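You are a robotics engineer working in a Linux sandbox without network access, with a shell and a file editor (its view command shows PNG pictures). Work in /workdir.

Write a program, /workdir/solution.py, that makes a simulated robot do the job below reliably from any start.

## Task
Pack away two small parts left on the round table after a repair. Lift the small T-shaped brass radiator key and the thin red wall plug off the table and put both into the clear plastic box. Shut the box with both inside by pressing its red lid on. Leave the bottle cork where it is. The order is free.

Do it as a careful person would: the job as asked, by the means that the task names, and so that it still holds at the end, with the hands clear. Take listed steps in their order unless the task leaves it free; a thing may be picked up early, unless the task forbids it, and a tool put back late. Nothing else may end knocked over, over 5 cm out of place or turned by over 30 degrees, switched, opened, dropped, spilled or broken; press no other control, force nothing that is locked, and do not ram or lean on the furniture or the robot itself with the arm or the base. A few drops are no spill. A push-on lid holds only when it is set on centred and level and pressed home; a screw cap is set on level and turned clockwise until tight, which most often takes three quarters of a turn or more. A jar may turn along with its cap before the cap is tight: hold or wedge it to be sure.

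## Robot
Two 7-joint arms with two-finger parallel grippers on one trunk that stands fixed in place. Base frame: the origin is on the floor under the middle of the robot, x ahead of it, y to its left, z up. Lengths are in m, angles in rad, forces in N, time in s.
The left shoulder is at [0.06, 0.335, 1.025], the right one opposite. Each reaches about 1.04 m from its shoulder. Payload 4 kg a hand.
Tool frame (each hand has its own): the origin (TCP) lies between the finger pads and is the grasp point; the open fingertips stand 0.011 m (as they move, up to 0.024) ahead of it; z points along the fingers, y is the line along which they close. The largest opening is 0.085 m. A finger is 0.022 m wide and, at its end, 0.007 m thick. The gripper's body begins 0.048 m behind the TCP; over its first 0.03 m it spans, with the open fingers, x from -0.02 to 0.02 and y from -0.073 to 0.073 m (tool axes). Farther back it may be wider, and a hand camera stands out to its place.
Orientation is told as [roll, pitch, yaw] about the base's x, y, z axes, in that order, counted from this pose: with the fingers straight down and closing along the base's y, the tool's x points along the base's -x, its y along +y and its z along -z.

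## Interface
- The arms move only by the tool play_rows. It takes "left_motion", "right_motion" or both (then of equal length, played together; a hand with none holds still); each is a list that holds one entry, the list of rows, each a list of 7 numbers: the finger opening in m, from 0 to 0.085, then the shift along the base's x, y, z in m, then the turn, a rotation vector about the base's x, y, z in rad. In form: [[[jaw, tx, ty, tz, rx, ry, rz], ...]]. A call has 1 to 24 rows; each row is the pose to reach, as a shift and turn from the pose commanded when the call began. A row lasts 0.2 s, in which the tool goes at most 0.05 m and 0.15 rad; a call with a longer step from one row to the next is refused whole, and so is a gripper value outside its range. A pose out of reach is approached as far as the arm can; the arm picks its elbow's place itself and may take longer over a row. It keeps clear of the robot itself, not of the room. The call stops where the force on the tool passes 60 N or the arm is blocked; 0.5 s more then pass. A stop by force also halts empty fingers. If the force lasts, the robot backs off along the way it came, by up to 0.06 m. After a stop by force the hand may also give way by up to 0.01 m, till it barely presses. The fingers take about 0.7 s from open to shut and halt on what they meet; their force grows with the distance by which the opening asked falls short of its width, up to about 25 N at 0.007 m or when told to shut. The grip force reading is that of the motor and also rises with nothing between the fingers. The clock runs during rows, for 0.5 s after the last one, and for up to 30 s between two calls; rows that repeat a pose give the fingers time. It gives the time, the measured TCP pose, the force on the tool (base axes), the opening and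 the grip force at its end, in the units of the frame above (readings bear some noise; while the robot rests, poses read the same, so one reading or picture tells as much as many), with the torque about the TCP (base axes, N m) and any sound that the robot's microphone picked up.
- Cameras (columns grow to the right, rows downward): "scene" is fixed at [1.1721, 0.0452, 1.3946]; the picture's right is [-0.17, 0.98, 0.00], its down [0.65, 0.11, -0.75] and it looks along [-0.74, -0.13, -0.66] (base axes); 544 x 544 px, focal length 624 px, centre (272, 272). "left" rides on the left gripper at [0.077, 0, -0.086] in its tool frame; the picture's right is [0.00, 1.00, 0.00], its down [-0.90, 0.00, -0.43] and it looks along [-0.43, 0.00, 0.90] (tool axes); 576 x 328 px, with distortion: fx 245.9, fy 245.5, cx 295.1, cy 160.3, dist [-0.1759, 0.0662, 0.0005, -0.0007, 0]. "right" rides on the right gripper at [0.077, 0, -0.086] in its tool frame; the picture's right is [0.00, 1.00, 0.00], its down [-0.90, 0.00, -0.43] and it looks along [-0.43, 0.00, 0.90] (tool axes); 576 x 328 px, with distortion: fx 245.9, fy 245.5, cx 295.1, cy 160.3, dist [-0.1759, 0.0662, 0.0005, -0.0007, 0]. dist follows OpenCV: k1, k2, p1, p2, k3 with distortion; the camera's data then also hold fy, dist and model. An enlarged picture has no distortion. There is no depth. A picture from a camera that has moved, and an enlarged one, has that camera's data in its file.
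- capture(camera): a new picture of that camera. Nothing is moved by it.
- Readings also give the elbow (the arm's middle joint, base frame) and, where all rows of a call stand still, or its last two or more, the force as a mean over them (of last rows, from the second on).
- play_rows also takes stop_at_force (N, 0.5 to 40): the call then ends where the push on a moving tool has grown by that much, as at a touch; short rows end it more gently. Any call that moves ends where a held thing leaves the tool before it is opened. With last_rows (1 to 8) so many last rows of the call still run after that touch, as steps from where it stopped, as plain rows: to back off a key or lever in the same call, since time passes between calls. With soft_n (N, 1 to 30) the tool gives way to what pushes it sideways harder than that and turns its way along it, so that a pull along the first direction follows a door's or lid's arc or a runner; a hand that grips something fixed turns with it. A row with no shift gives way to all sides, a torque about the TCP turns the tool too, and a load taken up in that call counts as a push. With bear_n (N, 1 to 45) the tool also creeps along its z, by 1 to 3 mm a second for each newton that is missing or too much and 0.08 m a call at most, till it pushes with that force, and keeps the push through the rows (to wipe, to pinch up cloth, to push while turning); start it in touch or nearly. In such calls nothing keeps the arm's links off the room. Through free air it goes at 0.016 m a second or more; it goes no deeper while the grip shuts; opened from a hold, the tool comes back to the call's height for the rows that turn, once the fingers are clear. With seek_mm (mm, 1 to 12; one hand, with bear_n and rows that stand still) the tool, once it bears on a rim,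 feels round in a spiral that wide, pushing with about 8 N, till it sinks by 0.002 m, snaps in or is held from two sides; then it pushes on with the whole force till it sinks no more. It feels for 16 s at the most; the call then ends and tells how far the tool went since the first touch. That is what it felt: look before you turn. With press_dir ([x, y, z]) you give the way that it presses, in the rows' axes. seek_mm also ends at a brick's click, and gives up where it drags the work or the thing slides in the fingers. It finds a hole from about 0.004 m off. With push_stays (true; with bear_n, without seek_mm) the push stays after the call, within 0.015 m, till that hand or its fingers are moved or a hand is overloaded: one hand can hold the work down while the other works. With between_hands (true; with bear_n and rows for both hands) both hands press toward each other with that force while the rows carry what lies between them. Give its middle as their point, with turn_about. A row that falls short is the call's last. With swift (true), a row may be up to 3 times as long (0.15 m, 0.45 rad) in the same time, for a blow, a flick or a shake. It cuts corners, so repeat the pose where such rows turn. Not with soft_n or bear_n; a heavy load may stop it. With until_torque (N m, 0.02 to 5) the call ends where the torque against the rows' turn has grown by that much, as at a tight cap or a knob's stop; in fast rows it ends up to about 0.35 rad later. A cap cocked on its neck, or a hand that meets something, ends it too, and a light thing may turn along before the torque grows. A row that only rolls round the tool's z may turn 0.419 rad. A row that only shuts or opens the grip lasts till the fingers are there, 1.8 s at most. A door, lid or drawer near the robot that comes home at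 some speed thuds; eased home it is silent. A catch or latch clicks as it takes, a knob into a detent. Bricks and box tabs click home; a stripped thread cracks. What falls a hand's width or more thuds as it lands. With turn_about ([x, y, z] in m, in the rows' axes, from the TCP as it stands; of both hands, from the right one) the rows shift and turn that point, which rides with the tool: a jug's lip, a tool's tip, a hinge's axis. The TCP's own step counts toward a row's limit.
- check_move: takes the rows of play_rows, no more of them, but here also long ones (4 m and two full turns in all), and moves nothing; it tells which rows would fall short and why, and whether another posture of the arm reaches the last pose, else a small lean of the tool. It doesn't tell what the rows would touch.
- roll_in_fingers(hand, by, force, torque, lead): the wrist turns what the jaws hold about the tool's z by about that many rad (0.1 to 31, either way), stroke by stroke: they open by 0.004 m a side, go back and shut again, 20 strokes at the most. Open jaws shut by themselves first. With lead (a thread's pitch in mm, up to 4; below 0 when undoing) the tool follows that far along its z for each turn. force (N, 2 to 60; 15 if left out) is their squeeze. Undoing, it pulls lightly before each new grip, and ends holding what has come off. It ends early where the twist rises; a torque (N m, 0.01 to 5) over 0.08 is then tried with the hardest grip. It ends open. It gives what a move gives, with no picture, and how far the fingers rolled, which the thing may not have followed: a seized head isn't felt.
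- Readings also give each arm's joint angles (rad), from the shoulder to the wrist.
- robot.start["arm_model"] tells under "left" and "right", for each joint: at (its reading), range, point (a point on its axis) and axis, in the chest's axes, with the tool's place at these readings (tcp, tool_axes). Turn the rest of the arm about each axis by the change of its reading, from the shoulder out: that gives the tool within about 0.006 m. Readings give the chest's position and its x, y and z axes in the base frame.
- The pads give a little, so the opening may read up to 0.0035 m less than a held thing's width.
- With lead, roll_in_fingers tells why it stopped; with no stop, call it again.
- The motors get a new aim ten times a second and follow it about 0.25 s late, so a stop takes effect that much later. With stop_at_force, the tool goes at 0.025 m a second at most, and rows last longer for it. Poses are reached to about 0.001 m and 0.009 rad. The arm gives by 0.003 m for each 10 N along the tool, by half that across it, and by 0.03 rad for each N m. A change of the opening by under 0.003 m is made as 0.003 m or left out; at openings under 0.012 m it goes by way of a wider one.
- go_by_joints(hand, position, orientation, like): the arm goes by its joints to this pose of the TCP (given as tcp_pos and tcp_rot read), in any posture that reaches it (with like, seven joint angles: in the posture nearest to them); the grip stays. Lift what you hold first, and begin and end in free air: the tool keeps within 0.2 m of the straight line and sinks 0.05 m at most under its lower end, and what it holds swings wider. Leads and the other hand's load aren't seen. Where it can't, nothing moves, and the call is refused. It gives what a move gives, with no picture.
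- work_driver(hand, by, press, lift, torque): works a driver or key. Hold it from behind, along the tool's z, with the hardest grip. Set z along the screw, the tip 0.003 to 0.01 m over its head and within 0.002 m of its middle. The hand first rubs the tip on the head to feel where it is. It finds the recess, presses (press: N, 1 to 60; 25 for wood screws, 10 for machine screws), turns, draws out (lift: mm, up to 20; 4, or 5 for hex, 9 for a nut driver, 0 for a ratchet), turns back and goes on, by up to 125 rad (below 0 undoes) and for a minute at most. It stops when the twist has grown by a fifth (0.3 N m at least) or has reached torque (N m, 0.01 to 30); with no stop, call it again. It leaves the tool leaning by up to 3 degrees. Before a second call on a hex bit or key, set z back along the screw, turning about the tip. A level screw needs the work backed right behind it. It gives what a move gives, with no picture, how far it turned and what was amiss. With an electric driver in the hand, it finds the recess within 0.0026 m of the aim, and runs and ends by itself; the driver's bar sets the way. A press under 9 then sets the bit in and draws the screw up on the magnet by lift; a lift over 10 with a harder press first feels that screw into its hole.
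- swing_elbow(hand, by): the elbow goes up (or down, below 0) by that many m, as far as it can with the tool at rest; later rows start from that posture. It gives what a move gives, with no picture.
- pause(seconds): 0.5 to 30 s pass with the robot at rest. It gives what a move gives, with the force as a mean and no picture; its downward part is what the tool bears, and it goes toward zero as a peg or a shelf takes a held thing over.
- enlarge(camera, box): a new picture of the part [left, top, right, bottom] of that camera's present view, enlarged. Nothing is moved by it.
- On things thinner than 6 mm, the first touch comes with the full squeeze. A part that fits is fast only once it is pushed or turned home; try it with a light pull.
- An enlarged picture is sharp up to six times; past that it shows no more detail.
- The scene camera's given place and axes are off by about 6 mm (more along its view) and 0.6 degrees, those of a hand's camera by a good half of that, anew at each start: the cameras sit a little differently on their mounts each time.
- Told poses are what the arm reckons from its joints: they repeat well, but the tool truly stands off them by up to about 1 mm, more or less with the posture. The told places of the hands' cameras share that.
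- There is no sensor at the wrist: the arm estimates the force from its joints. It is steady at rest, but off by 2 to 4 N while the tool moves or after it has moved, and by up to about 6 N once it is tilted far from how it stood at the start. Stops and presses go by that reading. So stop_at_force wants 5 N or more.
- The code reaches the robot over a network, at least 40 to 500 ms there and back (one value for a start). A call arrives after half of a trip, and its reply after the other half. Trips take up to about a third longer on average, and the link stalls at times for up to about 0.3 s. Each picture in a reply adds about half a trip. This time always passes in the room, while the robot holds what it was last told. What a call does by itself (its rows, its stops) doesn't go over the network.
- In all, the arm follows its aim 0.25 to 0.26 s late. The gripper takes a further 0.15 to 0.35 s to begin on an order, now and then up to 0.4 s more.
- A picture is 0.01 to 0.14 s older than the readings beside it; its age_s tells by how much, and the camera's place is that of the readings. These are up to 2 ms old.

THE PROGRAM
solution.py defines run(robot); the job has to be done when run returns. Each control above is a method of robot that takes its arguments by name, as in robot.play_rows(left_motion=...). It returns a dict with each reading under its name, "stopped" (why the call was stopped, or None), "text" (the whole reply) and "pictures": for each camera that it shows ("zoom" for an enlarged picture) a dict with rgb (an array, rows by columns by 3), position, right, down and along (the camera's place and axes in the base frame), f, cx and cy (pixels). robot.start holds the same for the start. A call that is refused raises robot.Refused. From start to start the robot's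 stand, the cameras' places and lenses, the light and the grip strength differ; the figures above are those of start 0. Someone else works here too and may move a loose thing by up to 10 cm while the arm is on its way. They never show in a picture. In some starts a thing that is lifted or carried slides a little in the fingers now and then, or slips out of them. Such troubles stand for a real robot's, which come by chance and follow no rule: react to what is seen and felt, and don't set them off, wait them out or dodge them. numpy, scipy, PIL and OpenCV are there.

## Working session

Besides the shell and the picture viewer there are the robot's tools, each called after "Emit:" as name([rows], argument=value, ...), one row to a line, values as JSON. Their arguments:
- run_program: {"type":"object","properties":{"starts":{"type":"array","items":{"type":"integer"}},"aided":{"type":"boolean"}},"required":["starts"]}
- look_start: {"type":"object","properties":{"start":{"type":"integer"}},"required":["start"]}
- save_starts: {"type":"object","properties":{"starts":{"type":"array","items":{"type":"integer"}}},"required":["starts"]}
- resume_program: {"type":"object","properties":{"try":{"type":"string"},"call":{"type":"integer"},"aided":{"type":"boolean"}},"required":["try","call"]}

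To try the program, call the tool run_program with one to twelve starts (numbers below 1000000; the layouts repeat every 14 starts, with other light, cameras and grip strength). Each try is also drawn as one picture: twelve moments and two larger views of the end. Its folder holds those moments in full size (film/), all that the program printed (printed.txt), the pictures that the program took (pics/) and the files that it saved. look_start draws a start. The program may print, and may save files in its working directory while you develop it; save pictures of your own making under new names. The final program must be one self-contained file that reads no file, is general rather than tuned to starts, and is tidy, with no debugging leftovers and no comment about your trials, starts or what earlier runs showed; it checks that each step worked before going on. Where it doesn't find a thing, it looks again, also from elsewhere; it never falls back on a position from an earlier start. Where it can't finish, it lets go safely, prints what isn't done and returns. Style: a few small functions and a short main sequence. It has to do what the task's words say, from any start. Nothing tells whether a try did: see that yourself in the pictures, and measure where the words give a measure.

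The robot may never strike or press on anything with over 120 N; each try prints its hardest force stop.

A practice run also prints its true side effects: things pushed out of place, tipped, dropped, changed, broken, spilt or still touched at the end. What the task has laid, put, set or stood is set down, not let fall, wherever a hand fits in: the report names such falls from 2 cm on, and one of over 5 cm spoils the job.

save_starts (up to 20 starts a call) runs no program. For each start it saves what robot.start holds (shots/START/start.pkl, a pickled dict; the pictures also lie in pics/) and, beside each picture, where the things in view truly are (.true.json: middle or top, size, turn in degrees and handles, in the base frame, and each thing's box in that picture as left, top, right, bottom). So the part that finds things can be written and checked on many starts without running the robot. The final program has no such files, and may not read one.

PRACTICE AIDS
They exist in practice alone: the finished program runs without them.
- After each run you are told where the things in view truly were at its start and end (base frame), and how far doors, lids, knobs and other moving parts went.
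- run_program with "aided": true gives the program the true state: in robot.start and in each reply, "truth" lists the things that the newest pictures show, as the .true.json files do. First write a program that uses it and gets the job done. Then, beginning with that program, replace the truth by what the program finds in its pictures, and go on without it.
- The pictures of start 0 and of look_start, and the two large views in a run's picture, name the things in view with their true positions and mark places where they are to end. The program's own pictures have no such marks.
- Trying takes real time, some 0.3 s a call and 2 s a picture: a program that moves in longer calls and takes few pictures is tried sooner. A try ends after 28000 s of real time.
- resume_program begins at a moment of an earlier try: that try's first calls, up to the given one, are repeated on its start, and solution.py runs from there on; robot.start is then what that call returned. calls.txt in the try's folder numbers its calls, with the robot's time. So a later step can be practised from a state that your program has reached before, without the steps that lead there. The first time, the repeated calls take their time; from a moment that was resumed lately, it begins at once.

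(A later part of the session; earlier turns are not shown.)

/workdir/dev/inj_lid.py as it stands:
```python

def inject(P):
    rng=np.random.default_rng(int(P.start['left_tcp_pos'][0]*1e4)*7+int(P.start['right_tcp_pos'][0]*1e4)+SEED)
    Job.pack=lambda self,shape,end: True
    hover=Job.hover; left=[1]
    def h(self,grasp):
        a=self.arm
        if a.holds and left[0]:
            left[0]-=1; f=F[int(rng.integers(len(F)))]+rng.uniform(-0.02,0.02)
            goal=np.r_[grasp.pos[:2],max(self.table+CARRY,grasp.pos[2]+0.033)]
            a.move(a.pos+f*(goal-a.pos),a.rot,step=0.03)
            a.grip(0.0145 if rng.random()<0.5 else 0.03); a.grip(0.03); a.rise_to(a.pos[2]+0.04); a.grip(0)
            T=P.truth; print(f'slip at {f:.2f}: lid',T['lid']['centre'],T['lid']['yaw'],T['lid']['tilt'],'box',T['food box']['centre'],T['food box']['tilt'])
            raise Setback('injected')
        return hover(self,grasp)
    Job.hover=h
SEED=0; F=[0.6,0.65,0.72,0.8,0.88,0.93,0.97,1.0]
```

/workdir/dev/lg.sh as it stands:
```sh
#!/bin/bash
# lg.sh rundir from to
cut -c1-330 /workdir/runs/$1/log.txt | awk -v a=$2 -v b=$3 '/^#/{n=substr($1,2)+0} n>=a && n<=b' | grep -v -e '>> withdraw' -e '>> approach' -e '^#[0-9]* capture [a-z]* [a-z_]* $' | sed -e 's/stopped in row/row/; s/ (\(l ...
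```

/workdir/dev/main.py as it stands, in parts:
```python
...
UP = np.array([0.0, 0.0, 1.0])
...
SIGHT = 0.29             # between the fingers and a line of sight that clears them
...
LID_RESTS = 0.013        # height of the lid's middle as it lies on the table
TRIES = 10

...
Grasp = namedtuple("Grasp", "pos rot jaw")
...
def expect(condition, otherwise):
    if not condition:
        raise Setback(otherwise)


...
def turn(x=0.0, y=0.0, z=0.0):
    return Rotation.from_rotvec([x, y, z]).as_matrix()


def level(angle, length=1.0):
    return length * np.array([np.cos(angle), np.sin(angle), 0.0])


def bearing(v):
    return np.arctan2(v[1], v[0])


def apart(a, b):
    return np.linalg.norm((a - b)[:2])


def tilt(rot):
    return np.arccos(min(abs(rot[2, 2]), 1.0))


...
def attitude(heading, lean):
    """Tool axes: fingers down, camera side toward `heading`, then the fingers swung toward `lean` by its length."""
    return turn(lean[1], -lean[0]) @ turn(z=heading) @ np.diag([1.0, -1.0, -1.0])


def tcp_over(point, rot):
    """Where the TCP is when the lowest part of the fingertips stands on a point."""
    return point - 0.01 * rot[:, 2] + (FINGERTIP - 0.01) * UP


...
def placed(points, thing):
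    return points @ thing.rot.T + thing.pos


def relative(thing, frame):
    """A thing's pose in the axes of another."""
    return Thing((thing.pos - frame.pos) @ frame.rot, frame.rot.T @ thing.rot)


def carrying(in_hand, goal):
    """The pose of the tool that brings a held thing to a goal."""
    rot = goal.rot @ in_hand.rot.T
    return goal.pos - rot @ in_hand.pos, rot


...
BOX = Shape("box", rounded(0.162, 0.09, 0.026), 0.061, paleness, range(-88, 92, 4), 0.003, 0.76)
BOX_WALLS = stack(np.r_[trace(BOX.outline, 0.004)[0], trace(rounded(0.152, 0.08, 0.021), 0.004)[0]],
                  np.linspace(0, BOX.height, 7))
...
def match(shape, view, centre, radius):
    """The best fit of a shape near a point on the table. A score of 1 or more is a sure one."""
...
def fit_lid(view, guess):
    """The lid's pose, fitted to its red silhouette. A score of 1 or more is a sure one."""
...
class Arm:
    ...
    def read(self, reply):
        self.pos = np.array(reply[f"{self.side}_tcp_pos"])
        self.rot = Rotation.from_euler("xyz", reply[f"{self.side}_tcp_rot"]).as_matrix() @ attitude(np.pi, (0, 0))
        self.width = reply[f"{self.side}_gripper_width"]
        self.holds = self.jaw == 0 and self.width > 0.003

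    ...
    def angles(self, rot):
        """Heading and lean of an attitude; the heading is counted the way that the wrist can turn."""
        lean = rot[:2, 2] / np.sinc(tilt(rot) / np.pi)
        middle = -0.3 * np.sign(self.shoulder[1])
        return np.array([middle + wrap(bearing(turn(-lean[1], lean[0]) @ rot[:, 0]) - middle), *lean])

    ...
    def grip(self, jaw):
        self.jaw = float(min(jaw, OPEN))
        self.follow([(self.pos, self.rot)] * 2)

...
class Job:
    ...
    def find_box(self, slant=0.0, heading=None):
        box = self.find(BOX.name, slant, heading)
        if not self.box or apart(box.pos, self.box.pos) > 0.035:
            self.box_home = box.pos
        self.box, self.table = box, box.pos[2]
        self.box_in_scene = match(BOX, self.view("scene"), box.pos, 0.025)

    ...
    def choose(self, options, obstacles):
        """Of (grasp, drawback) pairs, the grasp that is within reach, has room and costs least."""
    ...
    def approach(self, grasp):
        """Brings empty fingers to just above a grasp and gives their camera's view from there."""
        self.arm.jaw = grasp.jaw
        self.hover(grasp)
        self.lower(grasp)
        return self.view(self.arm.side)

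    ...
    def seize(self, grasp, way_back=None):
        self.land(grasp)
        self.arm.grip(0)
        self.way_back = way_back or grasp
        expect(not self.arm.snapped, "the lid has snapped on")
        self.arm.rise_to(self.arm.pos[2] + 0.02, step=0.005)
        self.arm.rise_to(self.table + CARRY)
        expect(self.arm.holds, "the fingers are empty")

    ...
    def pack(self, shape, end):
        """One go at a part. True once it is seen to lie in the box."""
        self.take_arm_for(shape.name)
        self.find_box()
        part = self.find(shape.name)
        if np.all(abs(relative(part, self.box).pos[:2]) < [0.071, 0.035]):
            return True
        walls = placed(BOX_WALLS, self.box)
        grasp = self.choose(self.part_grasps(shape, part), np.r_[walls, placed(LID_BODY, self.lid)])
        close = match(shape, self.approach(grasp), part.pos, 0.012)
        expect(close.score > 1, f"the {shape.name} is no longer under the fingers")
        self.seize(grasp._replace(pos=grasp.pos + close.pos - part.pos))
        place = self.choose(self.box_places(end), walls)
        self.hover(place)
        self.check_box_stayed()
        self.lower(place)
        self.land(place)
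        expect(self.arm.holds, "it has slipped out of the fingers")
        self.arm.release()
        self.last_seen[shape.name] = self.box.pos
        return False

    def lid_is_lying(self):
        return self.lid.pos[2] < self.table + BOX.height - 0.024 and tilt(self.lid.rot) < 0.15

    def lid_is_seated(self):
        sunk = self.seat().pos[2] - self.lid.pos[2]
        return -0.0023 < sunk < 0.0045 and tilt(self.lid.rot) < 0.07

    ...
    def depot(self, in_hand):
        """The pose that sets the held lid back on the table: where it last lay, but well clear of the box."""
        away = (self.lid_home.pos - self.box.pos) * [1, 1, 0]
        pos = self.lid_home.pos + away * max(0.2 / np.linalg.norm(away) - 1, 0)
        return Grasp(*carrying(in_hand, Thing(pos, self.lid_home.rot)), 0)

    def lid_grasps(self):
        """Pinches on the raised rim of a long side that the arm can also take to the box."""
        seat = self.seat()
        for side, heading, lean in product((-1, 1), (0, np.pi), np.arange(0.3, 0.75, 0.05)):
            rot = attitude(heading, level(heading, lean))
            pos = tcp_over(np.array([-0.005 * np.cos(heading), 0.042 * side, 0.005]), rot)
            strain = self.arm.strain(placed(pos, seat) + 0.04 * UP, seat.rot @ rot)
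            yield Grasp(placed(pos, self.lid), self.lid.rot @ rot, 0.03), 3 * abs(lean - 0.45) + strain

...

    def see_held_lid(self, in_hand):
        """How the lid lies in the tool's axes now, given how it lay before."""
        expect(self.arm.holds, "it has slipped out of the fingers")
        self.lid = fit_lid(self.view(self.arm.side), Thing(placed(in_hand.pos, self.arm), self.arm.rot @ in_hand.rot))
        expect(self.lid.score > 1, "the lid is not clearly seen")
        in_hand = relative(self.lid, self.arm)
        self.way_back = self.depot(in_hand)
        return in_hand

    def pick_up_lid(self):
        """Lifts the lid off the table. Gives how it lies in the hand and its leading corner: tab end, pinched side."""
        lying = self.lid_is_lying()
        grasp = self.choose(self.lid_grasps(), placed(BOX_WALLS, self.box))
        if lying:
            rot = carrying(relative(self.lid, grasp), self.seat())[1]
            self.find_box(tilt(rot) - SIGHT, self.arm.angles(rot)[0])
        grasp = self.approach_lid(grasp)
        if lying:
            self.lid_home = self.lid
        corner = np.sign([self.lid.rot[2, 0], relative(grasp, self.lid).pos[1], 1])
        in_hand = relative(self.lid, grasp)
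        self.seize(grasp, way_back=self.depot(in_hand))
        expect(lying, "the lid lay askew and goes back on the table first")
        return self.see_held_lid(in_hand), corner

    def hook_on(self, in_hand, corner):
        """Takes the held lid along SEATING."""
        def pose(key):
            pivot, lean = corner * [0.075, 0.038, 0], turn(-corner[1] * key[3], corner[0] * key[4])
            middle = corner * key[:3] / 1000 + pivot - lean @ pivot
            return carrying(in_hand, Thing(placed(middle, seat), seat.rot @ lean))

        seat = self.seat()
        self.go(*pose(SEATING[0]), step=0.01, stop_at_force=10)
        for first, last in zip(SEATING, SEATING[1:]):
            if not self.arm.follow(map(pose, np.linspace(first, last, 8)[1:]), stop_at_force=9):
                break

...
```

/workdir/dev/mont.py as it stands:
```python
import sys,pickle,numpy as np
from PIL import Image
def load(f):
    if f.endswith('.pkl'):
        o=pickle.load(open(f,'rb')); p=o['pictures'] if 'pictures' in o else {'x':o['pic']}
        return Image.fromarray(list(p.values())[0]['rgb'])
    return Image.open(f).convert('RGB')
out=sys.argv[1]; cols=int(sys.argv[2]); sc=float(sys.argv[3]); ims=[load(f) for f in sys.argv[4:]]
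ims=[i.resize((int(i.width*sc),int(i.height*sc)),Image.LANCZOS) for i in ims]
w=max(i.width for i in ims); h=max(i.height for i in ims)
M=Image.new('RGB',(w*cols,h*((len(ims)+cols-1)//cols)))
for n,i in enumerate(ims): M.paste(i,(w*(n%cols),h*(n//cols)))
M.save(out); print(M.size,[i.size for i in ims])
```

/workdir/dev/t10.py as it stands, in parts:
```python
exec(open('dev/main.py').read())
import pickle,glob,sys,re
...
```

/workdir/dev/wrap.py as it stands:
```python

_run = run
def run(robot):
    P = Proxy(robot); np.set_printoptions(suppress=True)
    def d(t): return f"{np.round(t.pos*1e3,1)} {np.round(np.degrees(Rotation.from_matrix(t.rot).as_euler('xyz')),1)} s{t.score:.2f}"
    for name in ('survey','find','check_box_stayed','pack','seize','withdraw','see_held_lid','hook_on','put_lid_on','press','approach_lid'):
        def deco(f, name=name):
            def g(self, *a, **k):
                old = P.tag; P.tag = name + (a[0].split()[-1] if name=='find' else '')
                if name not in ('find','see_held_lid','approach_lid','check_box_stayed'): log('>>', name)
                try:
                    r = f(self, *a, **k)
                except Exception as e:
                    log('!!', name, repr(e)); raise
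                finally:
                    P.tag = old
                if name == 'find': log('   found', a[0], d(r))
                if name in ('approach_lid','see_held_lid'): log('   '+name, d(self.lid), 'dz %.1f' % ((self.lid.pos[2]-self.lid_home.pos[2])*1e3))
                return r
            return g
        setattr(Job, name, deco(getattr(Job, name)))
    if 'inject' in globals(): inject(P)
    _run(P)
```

```bash
cd /workdir; echo == 1; dev/lg.sh 018_start1 29 122 's/ F\[[^]]*\]//' | grep -v -e '>>' -e '!! put' | grep -e 'lid' -e '!!' | cut -c1-170;  echo == 4; dev/lg.sh 018_start4 27 60 's/ F\[[^]]*\]//' | grep -v -e '>>' -e '!! put' | grep -e 'lid' -e '!!' | cut -c1-170;  echo == 6; dev/lg.sh 018_start6 27 85 's/ F\[[^]]*\]//' | grep -v -e '>>' -e '!! put' | grep -e 'lid' -e '!!' | cut -c1-170
```

```text
== 1
#29 52.7 r [0.6927,-0.0073,0.8727] [-0.012,0.517,3.135] w0.0119 lid[0.705,0.036,0.843]y0t3 
#30 54.4 r [0.6923,-0.0067,0.8736] [-0.015,0.517,3.135] w0.0299 lid[0.707,0.024,0.816]y1t14 
   found lid [706.7  22.3 813.8] [13.7  2.2  0.6] s2.48
   approach_lid [704.9  22.1 813.8] [13.8  2.   0.5] s1.47 dz 52.6
#41 71.2 r [0.698,0.0563,0.8525] [-0.26,0.402,3.033] w0.0296 lid[0.708,0.023,0.819]y2t0 ['row 8T
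#42 73.8 r [0.697,0.057,0.8513] [-0.262,0.402,3.033] w0.0 lid[0.708,0.033,0.818]y2t3 
#43 75.5 r [0.6971,0.0567,0.8713] [-0.262,0.402,3.033] w0.0 lid[0.708,0.034,0.817]y2t11 
!! seize Setback('the fingers are empty')
   found lid [708.3  33.  815.3] [11.2  2.8  2.1] s2.25
   approach_lid [706.2  32.6 815.1] [11.6  2.   1.9] s1.47 dz 53.9
#50 86.0 r [0.6987,0.0692,0.8521] [-0.209,0.403,3.088] w0.0299 lid[0.709,0.034,0.819]y2t0 ['row 9T
#51 87.8 r [0.6981,0.0678,0.8524] [-0.209,0.403,3.088] w0.0 lid[0.708,0.036,0.819]y1t0 
#52 89.6 r [0.6984,0.0683,0.872] [-0.209,0.403,3.086] w0.0 lid[0.708,0.035,0.817]y1t11 
!! seize Setback('the fingers are empty')
   found lid [708.8  34.2 815.6] [11.2  3.1  1.5] s2.30
   approach_lid [706.5  33.9 815.3] [11.2  2.3  1.2] s1.50 dz 54.1
#59 100.2 r [0.6998,0.0692,0.8521] [-0.213,0.389,3.07] w0.0296 lid[0.709,0.035,0.819]y2t0 ['row 8T
#60 102.8 r [0.6988,0.0693,0.8522] [-0.215,0.391,3.07] w0.0 lid[0.708,0.038,0.819]y1t0 
#61 104.6 r [0.6987,0.0703,0.8717] [-0.215,0.389,3.07] w0.0 lid[0.709,0.038,0.816]y1t8 
!! seize Setback('the fingers are empty')
   found lid [709.2  37.  814. ] [7.7 3.6 1.6] s2.24
   approach_lid [707.2  36.6 813.9] [8.  3.2 1.4] s1.43 dz 52.7
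#68 115.3 r [0.7001,0.0751,0.851] [-0.148,0.388,3.103] w0.0296 lid[0.709,0.039,0.818]y1t3 ['row 8T
#69 117.1 r [0.6995,0.0742,0.8516] [-0.15,0.389,3.103] w0.0 box[0.7,0.049,0.78]y0t0 lid[0.707,0.04,0.829]y0t17 
#70 119.6 r [0.7001,0.0741,0.8697] [-0.148,0.388,3.103] w0.0 box[0.7,0.05,0.78]y0t0 lid[0.709,0.039,0.818]y1t11 
!! seize Setback('the fingers are empty')
   found lid [709.5  37.2 815.5] [11.   3.3  0.8] s2.27
   approach_lid [707.1  36.9 815.3] [11.2  2.7  0.6] s1.50 dz 54.1
#77 132.7 r [0.7006,0.0735,0.8523] [-0.213,0.386,3.069] w0.0299 lid[0.709,0.038,0.819]y1t0 ['row 8T
#78 134.4 r [0.7005,0.0733,0.8525] [-0.213,0.387,3.069] w0.0 box[0.7,0.051,0.78]y0t0 lid[0.709,0.041,0.821]y0t3 
#79 135.6 r [0.6999,0.0734,0.862] [-0.215,0.388,3.068] w0.0 lid[0.709,0.039,0.818]y1t11 ['row 3 (right hand): the held thing left the tool; the commanded pose is now the 
!! seize Setback('the fingers are empty')
   found lid [709.6  37.7 815.4] [11.1  3.4  0.7] s2.28
   approach_lid [707.2  37.6 815.4] [11.2  2.5  0.5] s1.45 dz 54.2
#86 146.3 r [0.7008,0.0732,0.8519] [-0.208,0.394,3.06] w0.0303 lid[0.71,0.038,0.819]y0t0 ['row 8T
#87 148.1 r [0.7007,0.0731,0.8523] [-0.209,0.395,3.058] w0.0 lid[0.71,0.041,0.819]y0t0 
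#88 149.2 r [0.7007,0.0736,0.8616] [-0.209,0.395,3.058] w0.0 lid[0.71,0.042,0.816]y1t8 ['row 3 (right hand): the held thing left the tool; the commanded pose is now the m
!! seize Setback('the fingers are empty')
   found lid [711.3  40.4 814. ] [7.8 4.1 1.3] s2.23
   approach_lid [708.5  39.9 814.2] [8.1 3.1 1.1] s1.48 dz 53.0
#96 160.8 r [0.7019,0.0784,0.8516] [-0.15,0.388,3.096] w0.0299 lid[0.711,0.042,0.817]y1t6 ['row 8T
#97 162.6 r [0.702,0.078,0.8518] [-0.15,0.388,3.096] w0.0119 box[0.701,0.052,0.78]y0t0 lid[0.712,0.039,0.818]y2t4 
#98 164.4 r [0.7017,0.0773,0.8714] [-0.15,0.388,3.096] w0.0119 box[0.7,0.052,0.78]y0t0 lid[0.712,0.039,0.837]y2t4 
#99 165.6 r [0.7017,0.0783,0.8778] [-0.15,0.388,3.096] w0.0119 lid[0.712,0.04,0.844]y2t4 
#100 167.7 r [0.7073,-0.1309,0.878] [-0.016,0.506,3.135] w0.0119 lid[0.72,-0.174,0.85]y1t6 
#101 173.3 r [0.7074,-0.1295,0.793] [-0.014,0.506,3.135] w0.0119 lid[0.72,-0.172,0.765]y1t5 ['row 24T
#102 174.3 r [0.7077,-0.1297,0.795] [-0.014,0.506,3.135] w0.0119 lid[0.721,-0.172,0.767]y1t5 
#103 175.9 r [0.7078,-0.1297,0.7951] [-0.014,0.506,3.135] w0.0221 lid[0.721,-0.172,0.763]y1t3 
   found lid [ 720.3 -173.9  761.7] [ 0.4 -3.9  1. ] s3.03
   approach_lid [ 719.9 -173.7  761.5] [ 0.6 -3.3  1.2] s1.88 dz -0.3
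#116 198.2 r [0.7102,-0.2171,0.7924] [-0.01,0.52,-3.12] w0.0299 lid[0.722,-0.172,0.764]y1t4 ['row 8T
#117 199.9 r [0.71,-0.2168,0.7932] [-0.015,0.513,-3.124] w0.0119 lid[0.722,-0.173,0.764]y1t3 
#118 201.7 r [0.7097,-0.2171,0.812] [-0.012,0.511,-3.122] w0.0119 lid[0.721,-0.174,0.782]y1t3 
#119 203.0 r [0.7101,-0.2172,0.8619] [-0.012,0.511,-3.121] w0.0119 lid[0.722,-0.174,0.832]y1t3 
#120 capture right see_held_lid lid[0.721,-0.174,0.832]y1t3
   see_held_lid [ 719.7 -174.7  830.6] [-0.6 -3.9  0.7] s1.95 dz 69.1
#121 capture scene check_box_stayed lid[0.721,-0.174,0.833]y1t3
#122 205.1 r [0.7098,-0.2174,0.8738] [-0.012,0.51,-3.123] w0.0119 lid[0.721,-0.175,0.844]y1t3 
== 4
#27 46.3 r [0.6858,0.0074,0.875] [0.002,0.498,3.138] w0.012 lid[0.701,0.05,0.845]y0t3 
#28 47.9 r [0.6857,0.0071,0.8743] [0.0,0.498,3.14] w0.03 lid[0.705,0.045,0.819]y0t9 
   found lid [700.6  41.9 821. ] [ 6.8  5.6 -0.3] s2.55
   approach_lid [701.3  43.5 823.8] [ 7.8  5.5 -0.3] s1.87 dz 55.6
#39 65.2 r [0.6957,0.081,0.8515] [-0.138,0.354,3.075] w0.0304 lid[0.705,0.045,0.819]y0t0 ['row 10T
#40 67.7 r [0.6952,0.0822,0.8511] [-0.138,0.354,3.075] w0.0 lid[0.706,0.049,0.815]y0t4 
!! seize Setback('the fingers are empty')
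   found lid [701.3  46.3 817.3] [-0.9  4.5 -0.1] s2.55
   approach_lid [702.3  49.2 819.8] [-1.3  4.6 -0.3] s2.29 dz 51.6
#50 83.3 r [0.6949,0.0056,0.8659] [0.019,0.368,-3.138] w0.012 box[0.7,0.048,0.78]y0t0 lid[0.706,0.048,0.833]y0t4 
#51 84.4 r [0.6951,0.0067,0.8844] [0.019,0.368,-3.138] w0.012 lid[0.706,0.049,0.851]y0t4 
#52 86.7 r [0.705,-0.2118,0.8858] [-0.01,0.501,3.138] w0.012 lid[0.72,-0.169,0.856]y0t4 
#53 92.2 r [0.706,-0.2123,0.7937] [-0.011,0.503,3.138] w0.012 lid[0.721,-0.169,0.764]y0t4 
#54 93.6 r [0.7055,-0.2119,0.7928] [-0.002,0.503,-3.141] w0.012 lid[0.72,-0.169,0.765]y0t5 ['row 3T
#55 94.5 r [0.7056,-0.2124,0.7952] [0.002,0.496,-3.14] w0.012 lid[0.72,-0.169,0.767]y0t4 
#56 96.1 r [0.7055,-0.2123,0.7952] [0.002,0.496,-3.14] w0.022 lid[0.72,-0.17,0.763]y0t3 
== 6
#27 50.4 r [0.7461,-0.12,0.8693] [-0.007,0.499,3.129] w0.0119 lid[0.759,-0.078,0.839]y0t3 
#28 52.1 r [0.7456,-0.1195,0.8688] [-0.011,0.499,3.13] w0.015 lid[0.758,-0.091,0.787]y0t38 
   found lid [756.8 -88.3 779.5] [38.5 -0.2 -0.1] s1.98
   approach_lid [755.2 -85.6 784.9] [36.7 -1.5 -2.3] s0.82 dz 27.0
#39 69.7 r [0.7462,-0.1376,0.7877] [-0.717,0.364,2.834] w0.0299 box[0.75,0.004,0.78]y0t0 lid[0.759,-0.083,0.763]y0t3 ['row 6T
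#40 71.4 r [0.7472,-0.1385,0.7895] [-0.712,0.363,2.834] w0.0 box[0.75,0.015,0.78]y0t0 lid[0.759,-0.073,0.767]y0t8 
#41 73.2 r [0.7467,-0.138,0.8082] [-0.711,0.361,2.836] w0.0 lid[0.758,-0.072,0.763]y0t3 
!! seize Setback('the fingers are empty')
   found lid [756.1 -70.3 758.2] [-0.3 -3.4 -0.7] s2.23
   approach_lid [756.4 -69.5 757.8] [ 0.1 -3.2 -1.1] s1.08 dz -0.4
#53 91.8 r [0.7448,-0.111,0.7933] [0.0,0.508,3.124] w0.0119 box[0.751,0.019,0.78]y0t0 lid[0.758,-0.069,0.763]y0t3 
#54 93.6 r [0.7442,-0.111,0.8124] [0.002,0.508,3.126] w0.0119 lid[0.757,-0.069,0.783]y0t3 
#55 95.0 r [0.7448,-0.1113,0.8605] [0.002,0.508,3.126] w0.0119 box[0.754,0.028,0.78]y1t0 lid[0.758,-0.069,0.83]y0t3 
#56 capture right see_held_lid lid[0.759,-0.069,0.83]y0t3
   see_held_lid [756.  -66.1 825.1] [-2.  -4.  -0.8] s1.26 dz 67.4
#57 capture scene check_box_stayed lid[0.758,-0.069,0.83]y0t3
#58 97.1 r [0.7449,-0.1116,0.8722] [0.001,0.506,3.126] w0.0119 lid[0.758,-0.069,0.842]y0t3 
#59 98.5 r [0.7392,-0.0292,0.873] [-0.033,0.442,3.115] w0.0119 lid[0.75,0.014,0.843]y0t2 
#60 capture right see_held_lid lid[0.75,0.015,0.844]y0t2
   see_held_lid [747.5  18.  838.6] [ 0.1  0.2 -0.4] s1.62 dz 80.8
#61 100.4 r [0.7468,-0.0401,0.8695] [-0.175,0.375,3.051] w0.0119 lid[0.757,0.007,0.845]y0t10 
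#62 102.6 r [0.7457,-0.0397,0.8459] [-0.168,0.37,3.061] w0.0119 lid[0.755,0.007,0.821]y1t10 
#63 104.8 r [0.7382,-0.0308,0.8453] [-0.171,0.373,3.051] w0.0119 box[0.748,0.03,0.78]y1t0 lid[0.748,0.016,0.821]y0t10 
#64 107.2 r [0.7309,-0.0277,0.8406] [-0.174,0.44,3.049] w0.0119 box[0.743,0.03,0.78]y0t0 lid[0.743,0.019,0.817]y0t9 
#65 109.3 r [0.7318,-0.0194,0.8454] [-0.042,0.452,3.108] w0.0119 lid[0.744,0.024,0.818]y0t4 
#66 111.5 r [0.733,-0.0178,0.8389] [-0.031,0.449,3.112] w0.0119 box[0.744,0.032,0.78]y0t0 lid[0.745,0.026,0.815]y0t10 
   see_held_lid [742.3  29.2 809.8] [ 8.2 -0.2 -0.8] s1.69 dz 52.0
#68 113.2 r [0.7315,-0.0176,0.8666] [-0.021,0.442,3.117] w0.0119 box[0.741,0.032,0.78]y0t0 lid[0.743,0.026,0.842]y0t9 
#69 114.2 r [0.731,-0.0176,0.8749] [-0.021,0.442,3.117] w0.0119 lid[0.743,0.026,0.85]y0t9 
#70 116.6 r [0.7566,-0.2241,0.8756] [0.125,0.501,-3.112] w0.0119 lid[0.77,-0.185,0.846]y-1t3 
#71 122.2 r [0.7565,-0.2237,0.7933] [0.129,0.497,-3.109] w0.0119 lid[0.77,-0.184,0.764]y-1t3 ['row 24T
#72 123.2 r [0.7559,-0.2239,0.7954] [0.129,0.497,-3.11] w0.0119 lid[0.77,-0.185,0.766]y-1t3 
#73 124.7 r [0.756,-0.2238,0.7955] [0.129,0.497,-3.11] w0.0218 lid[0.77,-0.185,0.763]y-1t3 
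   found lid [ 768.8 -183.5  758.2] [ 0.2 -3.  -1.4] s2.96
   approach_lid [ 768.5 -182.8  757.7] [ 0.3 -2.9 -1.5] s1.38 dz -0.5
```

```bash
cd /workdir; python3 - <<'EOF'
s=open('dev/main.py').read()
def rep(a,b):
    global s
    assert s.count(a)==1,a
    s=s.replace(a,b)
rep('TRIES = 10','TRIES = 15')
rep('self.jaw == 0 and self.width > 0.003','self.jaw == 0 and self.width > 0.0015')
rep('''        self.arm.grip(0)
        self.way_back = way_back or grasp
''','''        self.arm.grip(0)
        if self.arm.width < 0.005:
            self.arm.grip(grasp.jaw)
        self.way_back = way_back or grasp
        expect(self.arm.holds, "the fingers did not catch it")
''')
rep('''        expect(self.arm.holds, "the fingers are empty")''','''        expect(self.arm.holds, "it has slipped out of the fingers")''')
a=s.index('    def lid_grasps(self):'); b=s.index('    def see_held_lid')
s=s[:a]+'''    def lid_grasps(self, lid):
        """Pinches on the raised rim of a long side that the arm can also take to the box, best where the lid is
        backed: over the box's opening if it is perched there, else at its low side."""
        seat = self.seat()
        for side, heading, lean in product((-1, 1), (0, np.pi), np.arange(0.3, 0.75, 0.05)):
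            rot = attitude(heading, level(heading, lean))
            pos = tcp_over(np.array([-0.005 * np.cos(heading), 0.042 * side, 0.005]), rot)
            strain = self.arm.strain(placed(pos, seat) + 0.04 * UP, seat.rot @ rot)
            unbacked = 3 * side * self.lid.rot[2, 1] * (-1 if self.lid_is_perched() else 1)
            yield Grasp(placed(pos, lid), lid.rot @ rot, 0.03), 3 * abs(lean - 0.45) + strain + unbacked

    def approach_lid(self, grasp):
        """Comes over a grasp on the lid, sees the lid from close by, and gives the grasp shifted to match."""
        lid = fit_lid(self.approach(grasp), self.lid)
        least = 1 if tilt(self.lid.rot) < 0.3 else 0.5       # a leaning lid shows only half against the wood
        expect(lid.score > least and apart(lid.pos, self.lid.pos) < 0.01, "the lid is no longer under the fingers")
        in_hand, self.lid = relative(self.lid, grasp), lid
        return grasp._replace(pos=carrying(in_hand, lid)[0])

'''+s[b:]
a=s.index('    def pick_up_lid(self):'); b=s.index('    def hook_on')
s=s[:a]+'''    def pick_up_lid(self):
        """Lifts the lid off the table. Gives how it lies in the hand and its leading corner: tab end, pinched side."""
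        lying, lid = self.lid_is_lying(), self.lid
        if self.lid_is_perched():
            lid = lid._replace(rot=turn(z=bearing(lid.rot[:, 0])))       # it rocks level under the fingers
        grasp = self.choose(self.lid_grasps(lid), placed(BOX_WALLS, self.box))
        in_hand = relative(lid, grasp)
        if lying:
            rot = carrying(in_hand, self.seat())[1]
            self.find_box(tilt(rot) - SIGHT, self.arm.angles(rot)[0])
        grasp = self.approach_lid(grasp)
        if lying:
            self.lid_home = self.lid
        corner = np.sign([self.lid.rot[2, 0], relative(grasp, self.lid).pos[1], 1])
        self.seize(grasp, way_back=self.depot(in_hand))
        expect(lying, "the lid lay askew and goes back on the table first")
        return self.see_held_lid(in_hand), corner

'''+s[b:]
rep('''    def lid_is_seated(self):''','''    def lid_is_perched(self):
        return self.lid.pos[2] > self.table + BOX.height - 0.012 and tilt(self.lid.rot) < 0.5

    def lid_is_seated(self):''')
open('dev/main.py','w').write(s)
s=open('dev/inj_lid.py').read()
s=s.replace('SEED=0; F=[0.6,0.65,0.72,0.8,0.88,0.93,0.97,1.0]','SEED=1; F=[0.66,0.72,0.78,0.85,0.9,0.94,0.97,1.0]')
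open('dev/inj_lid.py','w').write(s)
EOF
cat dev/main.py dev/proxy.py dev/inj_lid.py dev/wrap.py > solution.py; python3 -c "import solution"
```

```text
(no output)
```

Emit:
run_program(starts=[0,1,2,4,5,6,7,10,11,13,14,15], aided=true)

```text
start 0: the program ran to its end; ended at 101 s after 74 calls; force stops 0; side effects: none; picture: runs/019_start0/film.png
truly, at the start (base frame, m): radiator key middle [0.64, 0.168, 0.754], turned 0.0 degrees; food box middle [0.75, -0.002, 0.78], turned 0.0 degrees; wall plug middle [0.55, -0.052, 0.753], turned 0.0 degrees
truly, at the end (base frame, m): radiator key middle [0.64, 0.168, 0.754], turned 0.0 degrees; food box middle [0.749, 0.002, 0.78], turned 0.0 degrees; wall plug middle [0.55, -0.052, 0.753], turned 0.0 degrees; cork middle [0.8, 0.198, 0.764], turned 0.0 degrees
slip at 0.66: lid [0.754, -0.092, 0.763] 1.0 3 box [0.75, -0.002, 0.78] 0
Trying again: injected.
Both parts are in the box and its lid is on.

start 1: the program ran to its end; ended at 164 s after 95 calls; force stops 0; side effects: none; picture: runs/019_start1/film.png
truly, at the start (base frame, m): radiator key middle [0.59, 0.218, 0.754], turned 0.0 degrees; food box middle [0.7, 0.048, 0.78], turned 0.0 degrees; wall plug middle [0.5, -0.002, 0.753], turned 0.0 degrees
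truly, at the end (base frame, m): radiator key middle [0.59, 0.218, 0.754], turned 0.0 degrees; food box middle [0.7, 0.052, 0.78], turned 0.0 degrees; wall plug middle [0.5, -0.002, 0.753], turned 0.0 degrees; cork middle [0.75, 0.248, 0.764], turned 0.0 degrees; lid middle [0.7, 0.052, 0.809], turned 0.0 degrees
slip at 0.93: lid [0.706, -0.016, 0.791] 4.0 47 box [0.7, 0.048, 0.78] 0
Trying again: injected.
Trying again: the lid lay askew and goes back on the table first.
Both parts are in the box and its lid is on.

start 2: the program ran to its end; ended at 137 s after 92 calls; force stops 0; side effects: none; picture: runs/019_start2/film.png
truly, at the start (base frame, m): radiator key middle [0.64, 0.268, 0.754], turned 0.0 degrees; food box middle [0.75, 0.098, 0.78], turned 0.0 degrees; wall plug middle [0.55, 0.048, 0.753], turned 0.0 degrees
truly, at the end (base frame, m): radiator key middle [0.64, 0.268, 0.754], turned 0.0 degrees; food box middle [0.749, 0.099, 0.78], turned 0.0 degrees; wall plug middle [0.55, 0.048, 0.753], turned 0.0 degrees; lid middle [0.749, 0.099, 0.809], turned 0.0 degrees; cork middle [0.8, 0.298, 0.764], turned 0.0 degrees
slip at 0.77: lid [0.755, 0.03, 0.791] 3.0 45 box [0.75, 0.098, 0.78] 0
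Trying again: injected.
Trying again: the lid lay askew and goes back on the table first.
Both parts are in the box and its lid is on.

start 4: the program ran to its end; ended at 161 s after 92 calls; force stops 0; side effects: none; picture: runs/019_start4/film.png
truly, at the start (base frame, m): radiator key middle [0.59, 0.218, 0.754], turned 0.0 degrees; food box middle [0.7, 0.048, 0.78], turned 0.0 degrees; wall plug middle [0.5, -0.002, 0.753], turned 0.0 degrees; lid middle [0.719, -0.17, 0.763], turned 0.0 degrees
truly, at the end (base frame, m): radiator key middle [0.59, 0.218, 0.754], turned 0.0 degrees; food box middle [0.699, 0.05, 0.78], turned 0.0 degrees; wall plug middle [0.5, -0.002, 0.753], turned 0.0 degrees; cork middle [0.75, 0.248, 0.764], turned 0.0 degrees; lid middle [0.699, 0.05, 0.809], turned 0.0 degrees
slip at 0.91: lid [0.702, -0.033, 0.788] 2.0 41 box [0.7, 0.048, 0.78] 0
Trying again: injected.
Trying again: the lid lay askew and goes back on the table first.
Both parts are in the box and its lid is on.

start 5: the program ran to its end; ended at 175 s after 92 calls; force stops 0; side effects: none; picture: runs/019_start5/film.png
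truly, at the start (base frame, m): radiator key middle [0.64, 0.268, 0.754], turned 0.0 degrees; food box middle [0.75, 0.098, 0.78], turned 0.0 degrees; wall plug middle [0.55, 0.048, 0.753], turned 0.0 degrees; lid middle [0.769, -0.12, 0.763], turned 0.0 degrees
truly, at the end (base frame, m): radiator key middle [0.64, 0.268, 0.754], turned 0.0 degrees; food box middle [0.749, 0.1, 0.78], turned 0.0 degrees; wall plug middle [0.55, 0.048, 0.753], turned 0.0 degrees; lid middle [0.749, 0.1, 0.809], turned 0.0 degrees; cork middle [0.8, 0.298, 0.764], turned 0.0 degrees
slip at 0.78: lid [0.753, 0.032, 0.791] 2.0 46 box [0.75, 0.098, 0.78] 0
Trying again: injected.
Trying again: the lid lay askew and goes back on the table first.
Both parts are in the box and its lid is on.

start 6: the program ran to its end; ended at 161 s after 93 calls; force stops 0; side effects: none; picture: runs/019_start6/film.png
truly, at the start (base frame, m): radiator key middle [0.64, 0.168, 0.754], turned 0.0 degrees; food box middle [0.75, -0.002, 0.78], turned 0.0 degrees; wall plug middle [0.55, -0.052, 0.753], turned 0.0 degrees; lid middle [0.769, -0.22, 0.763], turned 0.0 degrees; cork middle [0.8, 0.198, 0.764], turned 0.0 degrees
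truly, at the end (base frame, m): radiator key middle [0.64, 0.168, 0.754], turned 0.0 degrees; food box middle [0.748, 0.001, 0.78], turned 1.0 degrees; wall plug middle [0.55, -0.052, 0.753], turned 0.0 degrees
slip at 0.77: lid [0.754, -0.062, 0.792] 2.0 48 box [0.75, -0.002, 0.78] 0
Trying again: injected.
Trying again: the lid lay askew and goes back on the table first.
Both parts are in the box and its lid is on.

start 7: the program ran to its end; ended at 313 s after 160 calls; force stops 0; side effects: none; picture: runs/019_start7/film.png
truly, at the start (base frame, m): radiator key middle [0.59, 0.218, 0.754], turned 0.0 degrees; food box middle [0.7, 0.048, 0.78], turned 0.0 degrees; wall plug middle [0.5, -0.002, 0.753], turned 0.0 degrees; cork middle [0.75, 0.248, 0.764], turned 0.0 degrees; lid middle [0.719, -0.17, 0.763], turned 0.0 degrees
truly, at the end (base frame, m): radiator key middle [0.59, 0.218, 0.754], turned 0.0 degrees; food box middle [0.7, 0.048, 0.78], turned 0.0 degrees; wall plug middle [0.5, -0.002, 0.753], turned 0.0 degrees; cork middle [0.75, 0.248, 0.764], turned 0.0 degrees
slip at 0.86: lid [0.712, 0.0, 0.798] 0.0 67 box [0.7, 0.048, 0.78] 0
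Trying again: injected.
Trying again: the fingers did not catch it.
Trying again: the fingers did not catch it.
Trying again: the fingers did not catch it.
Trying again: the fingers did not catch it.
Trying again: the fingers did not catch it.
Trying again: the fingers did not catch it.
Trying again: the fingers did not catch it.
Trying again: the fingers did not catch it.
Trying again: the fingers did not catch it.
Trying again: the fingers did not catch it.
Trying again: the fingers did not catch it.
Trying again: the fingers did not catch it.
Trying again: the fingers did not catch it.
Trying again: the fingers did not catch it.
Not done: the box is not shut.

start 10: the program ran to its end; ended at 154 s after 94 calls; force stops 0; side effects: none; picture: runs/019_start10/film.png
truly, at the start (base frame, m): radiator key middle [0.59, 0.218, 0.754], turned 0.0 degrees; food box middle [0.7, 0.048, 0.78], turned 0.0 degrees; wall plug middle [0.5, -0.002, 0.753], turned 0.0 degrees; cork middle [0.75, 0.248, 0.764], turned 0.0 degrees; lid middle [0.719, -0.17, 0.763], turned 0.0 degrees
truly, at the end (base frame, m): radiator key middle [0.59, 0.218, 0.754], turned 0.0 degrees; food box middle [0.701, 0.053, 0.78], turned 0.0 degrees; wall plug middle [0.5, -0.002, 0.753], turned 0.0 degrees; cork middle [0.75, 0.248, 0.764], turned 0.0 degrees; lid middle [0.701, 0.053, 0.809], turned 0.0 degrees
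slip at 0.72: lid [0.706, -0.027, 0.789] 4.0 43 box [0.7, 0.048, 0.78] 0
Trying again: injected.
Trying again: the lid lay askew and goes back on the table first.
Both parts are in the box and its lid is on.

start 11: the program ran to its end; ended at 142 s after 92 calls; force stops 0; side effects: none; picture: runs/019_start11/film.png
truly, at the start (base frame, m): radiator key middle [0.64, 0.268, 0.754], turned 0.0 degrees; food box middle [0.75, 0.098, 0.78], turned 0.0 degrees; wall plug middle [0.55, 0.048, 0.753], turned 0.0 degrees; cork middle [0.8, 0.298, 0.764], turned 0.0 degrees
truly, at the end (base frame, m): radiator key middle [0.64, 0.268, 0.754], turned 0.0 degrees; food box middle [0.75, 0.102, 0.78], turned 0.0 degrees; wall plug middle [0.55, 0.048, 0.753], turned 0.0 degrees; lid middle [0.75, 0.102, 0.809], turned 0.0 degrees; cork middle [0.8, 0.298, 0.764], turned 0.0 degrees
slip at 0.99: lid [0.755, 0.085, 0.817] 1.0 12 box [0.75, 0.098, 0.78] 0
Trying again: injected.
Trying again: the lid lay askew and goes back on the table first.
Both parts are in the box and its lid is on.

start 13: the program ran to its end; ended at 153 s after 92 calls; force stops 0; side effects: none; picture: runs/019_start13/film.png
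truly, at the start (base frame, m): radiator key middle [0.64, 0.268, 0.754], turned 0.0 degrees; food box middle [0.75, 0.098, 0.78], turned 0.0 degrees; wall plug middle [0.55, 0.048, 0.753], turned 0.0 degrees
truly, at the end (base frame, m): radiator key middle [0.64, 0.268, 0.754], turned 0.0 degrees; food box middle [0.75, 0.098, 0.78], turned 0.0 degrees; wall plug middle [0.55, 0.048, 0.753], turned 0.0 degrees; lid middle [0.75, 0.098, 0.809], turned 0.0 degrees; cork middle [0.8, 0.298, 0.764], turned 0.0 degrees
slip at 0.84: lid [0.754, 0.039, 0.792] 1.0 49 box [0.75, 0.098, 0.78] 0
Trying again: injected.
Trying again: the lid lay askew and goes back on the table first.
Both parts are in the box and its lid is on.

start 14: the program ran to its end; ended at 146 s after 92 calls; force stops 0; side effects: none; picture: runs/019_start14/film.png
truly, at the start (base frame, m): radiator key middle [0.64, 0.168, 0.754], turned 0.0 degrees; food box middle [0.75, -0.002, 0.78], turned 0.0 degrees; wall plug middle [0.55, -0.052, 0.753], turned 0.0 degrees; cork middle [0.8, 0.198, 0.764], turned 0.0 degrees
truly, at the end (base frame, m): radiator key middle [0.64, 0.168, 0.754], turned 0.0 degrees; food box middle [0.751, -0.004, 0.78], turned 0.0 degrees; wall plug middle [0.55, -0.052, 0.753], turned 0.0 degrees
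slip at 0.96: lid [0.755, -0.026, 0.816] 1.0 14 box [0.75, -0.002, 0.78] 0
Trying again: injected.
Trying again: the lid lay askew and goes back on the table first.
Both parts are in the box and its lid is on.

start 15: the program ran to its end; ended at 189 s after 106 calls; force stops 0; side effects: none; picture: runs/019_start15/film.png
truly, at the start (base frame, m): radiator key middle [0.59, 0.218, 0.754], turned 0.0 degrees; food box middle [0.7, 0.048, 0.78], turned 0.0 degrees; wall plug middle [0.5, -0.002, 0.753], turned 0.0 degrees; lid middle [0.719, -0.17, 0.763], turned 0.0 degrees
truly, at the end (base frame, m): radiator key middle [0.59, 0.218, 0.754], turned 0.0 degrees; food box middle [0.701, 0.046, 0.78], turned 0.0 degrees; wall plug middle [0.5, -0.002, 0.753], turned 0.0 degrees; cork middle [0.75, 0.248, 0.764], turned 0.0 degrees; lid middle [0.701, 0.046, 0.809], turned 0.0 degrees
slip at 0.98: lid [0.719, -0.03, 0.788] 7.0 40 box [0.7, 0.048, 0.78] 0
Trying again: injected.
Trying again: the lid lay askew and goes back on the table first.
Trying again: it has slipped out of the fingers.
Both parts are in the box and its lid is on.
```

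```bash
cd /workdir; dev/lg.sh 019_start7 27 62 's/xx//' | grep -v -e '>>' -e '!! put' | cut -c1-190; ls runs/019_start7/*.pkl | sed -n 12,18p; python3 dev/mont.py /tmp/m1.png 2 1.3 runs/019_start7/p035*.pkl runs/019_start7/p038*.pkl
```

```text
#27 48.0 r [0.6923,-0.027,0.8727] [0.007,0.511,-3.133] F[-0.7,0.4,-1.1] w0.012 lid[0.706,0.015,0.843]y0t3 
#28 49.6 r [0.6924,-0.0269,0.8728] [0.007,0.511,-3.133] F[-0.6,0.3,-0.9] w0.0148 lid[0.712,0.0,0.798]y0t67 
#29 51.1 r [0.6924,-0.0269,0.8728] [0.007,0.511,-3.133] F[-0.5,0.3,-0.8] w0.03  
#30 52.6 r [0.6929,-0.0266,0.9131] [0.007,0.513,-3.134] F[-0.8,0.5,-0.9] w0.03  
#31 54.2 r [0.6928,-0.0266,0.9129] [0.007,0.513,-3.133] F[-0.8,0.5,-1.0] w0.0  
#32 56.1 r [0.6077,-0.2018,0.9147] [0.007,0.639,-2.895] F[2.1,1.4,-0.6] w0.0848  
#34 58.2 r [0.6084,-0.0537,0.9146] [-0.003,0.637,-2.667] F[-0.2,-2.0,-0.8] w0.0848  
   found lid [710.6  -2.8 795.6] [67.2 -0.   0.5] s2.38
#36 62.1 r [0.7012,-0.0459,0.8646] [-1.21,0.171,2.723] F[1.7,1.1,-1.4] w0.0296  
#37 65.8 r [0.7022,-0.0448,0.7886] [-1.207,0.166,2.728] F[1.0,0.1,1.0] w0.0296  
   approach_lid [707.3   0.4 796.4] [66.6 -0.6 -1. ] s0.68 dz 34.7
#39 67.4 r [0.7019,-0.0445,0.7885] [-1.207,0.166,2.73] F[1.5,0.7,0.5] w0.0296  ['row 3T
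#40 68.9 r [0.702,-0.0446,0.7886] [-1.209,0.166,2.73] F[1.8,0.7,0.0] w0.0  
#41 70.6 r [0.7021,-0.0448,0.7886] [-1.209,0.166,2.738] F[0.9,0.8,0.5] w0.03  
!! seize Setback('the fingers did not catch it')
#42 72.3 r [0.7014,-0.0443,0.8779] [-1.208,0.166,2.738] F[0.5,0.8,-1.9] w0.03  
#43 75.8 r [0.6116,-0.0551,0.9156] [-0.001,0.647,-2.667] F[-1.0,3.2,-0.2] w0.0852  
   found lid [710.4  -2.6 795.2] [67.2 -0.3  0.4] s2.43
#45 79.6 r [0.7013,-0.044,0.864] [-1.21,0.171,2.728] F[2.1,4.0,0.4] w0.0296  
#46 83.3 r [0.7017,-0.0451,0.789] [-1.21,0.169,2.726] F[1.3,1.7,0.0] w0.0296  
   approach_lid [707.9   0.1 796.6] [67.3 -0.2 -0.3] s0.71 dz 34.9
#48 84.8 r [0.7018,-0.0454,0.7887] [-1.206,0.169,2.728] F[0.1,1.3,0.0] w0.0296  ['row 3T
#49 86.5 r [0.7018,-0.0456,0.7885] [-1.213,0.171,2.735] F[2.1,0.2,-0.7] w0.0  
#50 88.2 r [0.7019,-0.0452,0.7889] [-1.208,0.171,2.735] F[2.1,1.1,1.7] w0.0296  
!! seize Setback('the fingers did not catch it')
#51 90.0 r [0.7013,-0.0455,0.878] [-1.211,0.171,2.735] F[1.4,0.1,-2.7] w0.03  
#52 93.3 r [0.6106,-0.0554,0.915] [0.002,0.642,-2.663] F[1.2,0.0,0.4] w0.0852  
   found lid [710.4  -2.9 795.6] [67.2 -0.   0.5] s2.44
#54 97.3 r [0.702,-0.0446,0.8639] [-1.209,0.168,2.726] F[-0.6,1.1,0.4] w0.0296  
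#55 101.0 r [0.7014,-0.0451,0.7891] [-1.21,0.169,2.733] F[1.2,0.7,-0.2] w0.0296  
   approach_lid [707.7   0.2 796.8] [67.2 -0.3 -0.5] s0.67 dz 35.1
#57 102.7 r [0.7011,-0.0449,0.7884] [-1.201,0.171,2.735] F[1.7,0.3,-1.8] w0.0296  ['row 3T
#58 104.3 r [0.7012,-0.0451,0.7883] [-1.202,0.171,2.733] F[1.5,0.6,-1.8] w0.0  
#59 106.0 r [0.7013,-0.0451,0.7883] [-1.202,0.171,2.733] F[1.5,0.6,-1.8] w0.03  
!! seize Setback('the fingers did not catch it')
#60 107.7 r [0.7008,-0.0452,0.8785] [-1.201,0.171,2.733] F[0.6,-0.1,-2.1] w0.03  
#61 111.8 r [0.6104,-0.0549,0.9139] [-0.014,0.639,-2.677] F[2.7,1.0,-2.5] w0.0852  
   found lid [710.3  -2.6 795.1] [67.2 -0.2  0.5] s2.38
runs/019_start7/p026_scene_check_box_stayed.pkl
runs/019_start7/p033_right_findlid.pkl
runs/019_start7/p035_right_findlid.pkl
runs/019_start7/p038_right_approach_lid.pkl
runs/019_start7/p044_right_findlid.pkl
runs/019_start7/p047_right_approach_lid.pkl
runs/019_start7/p053_right_findlid.pkl
(1496, 426) [(748, 426), (748, 426)]
```

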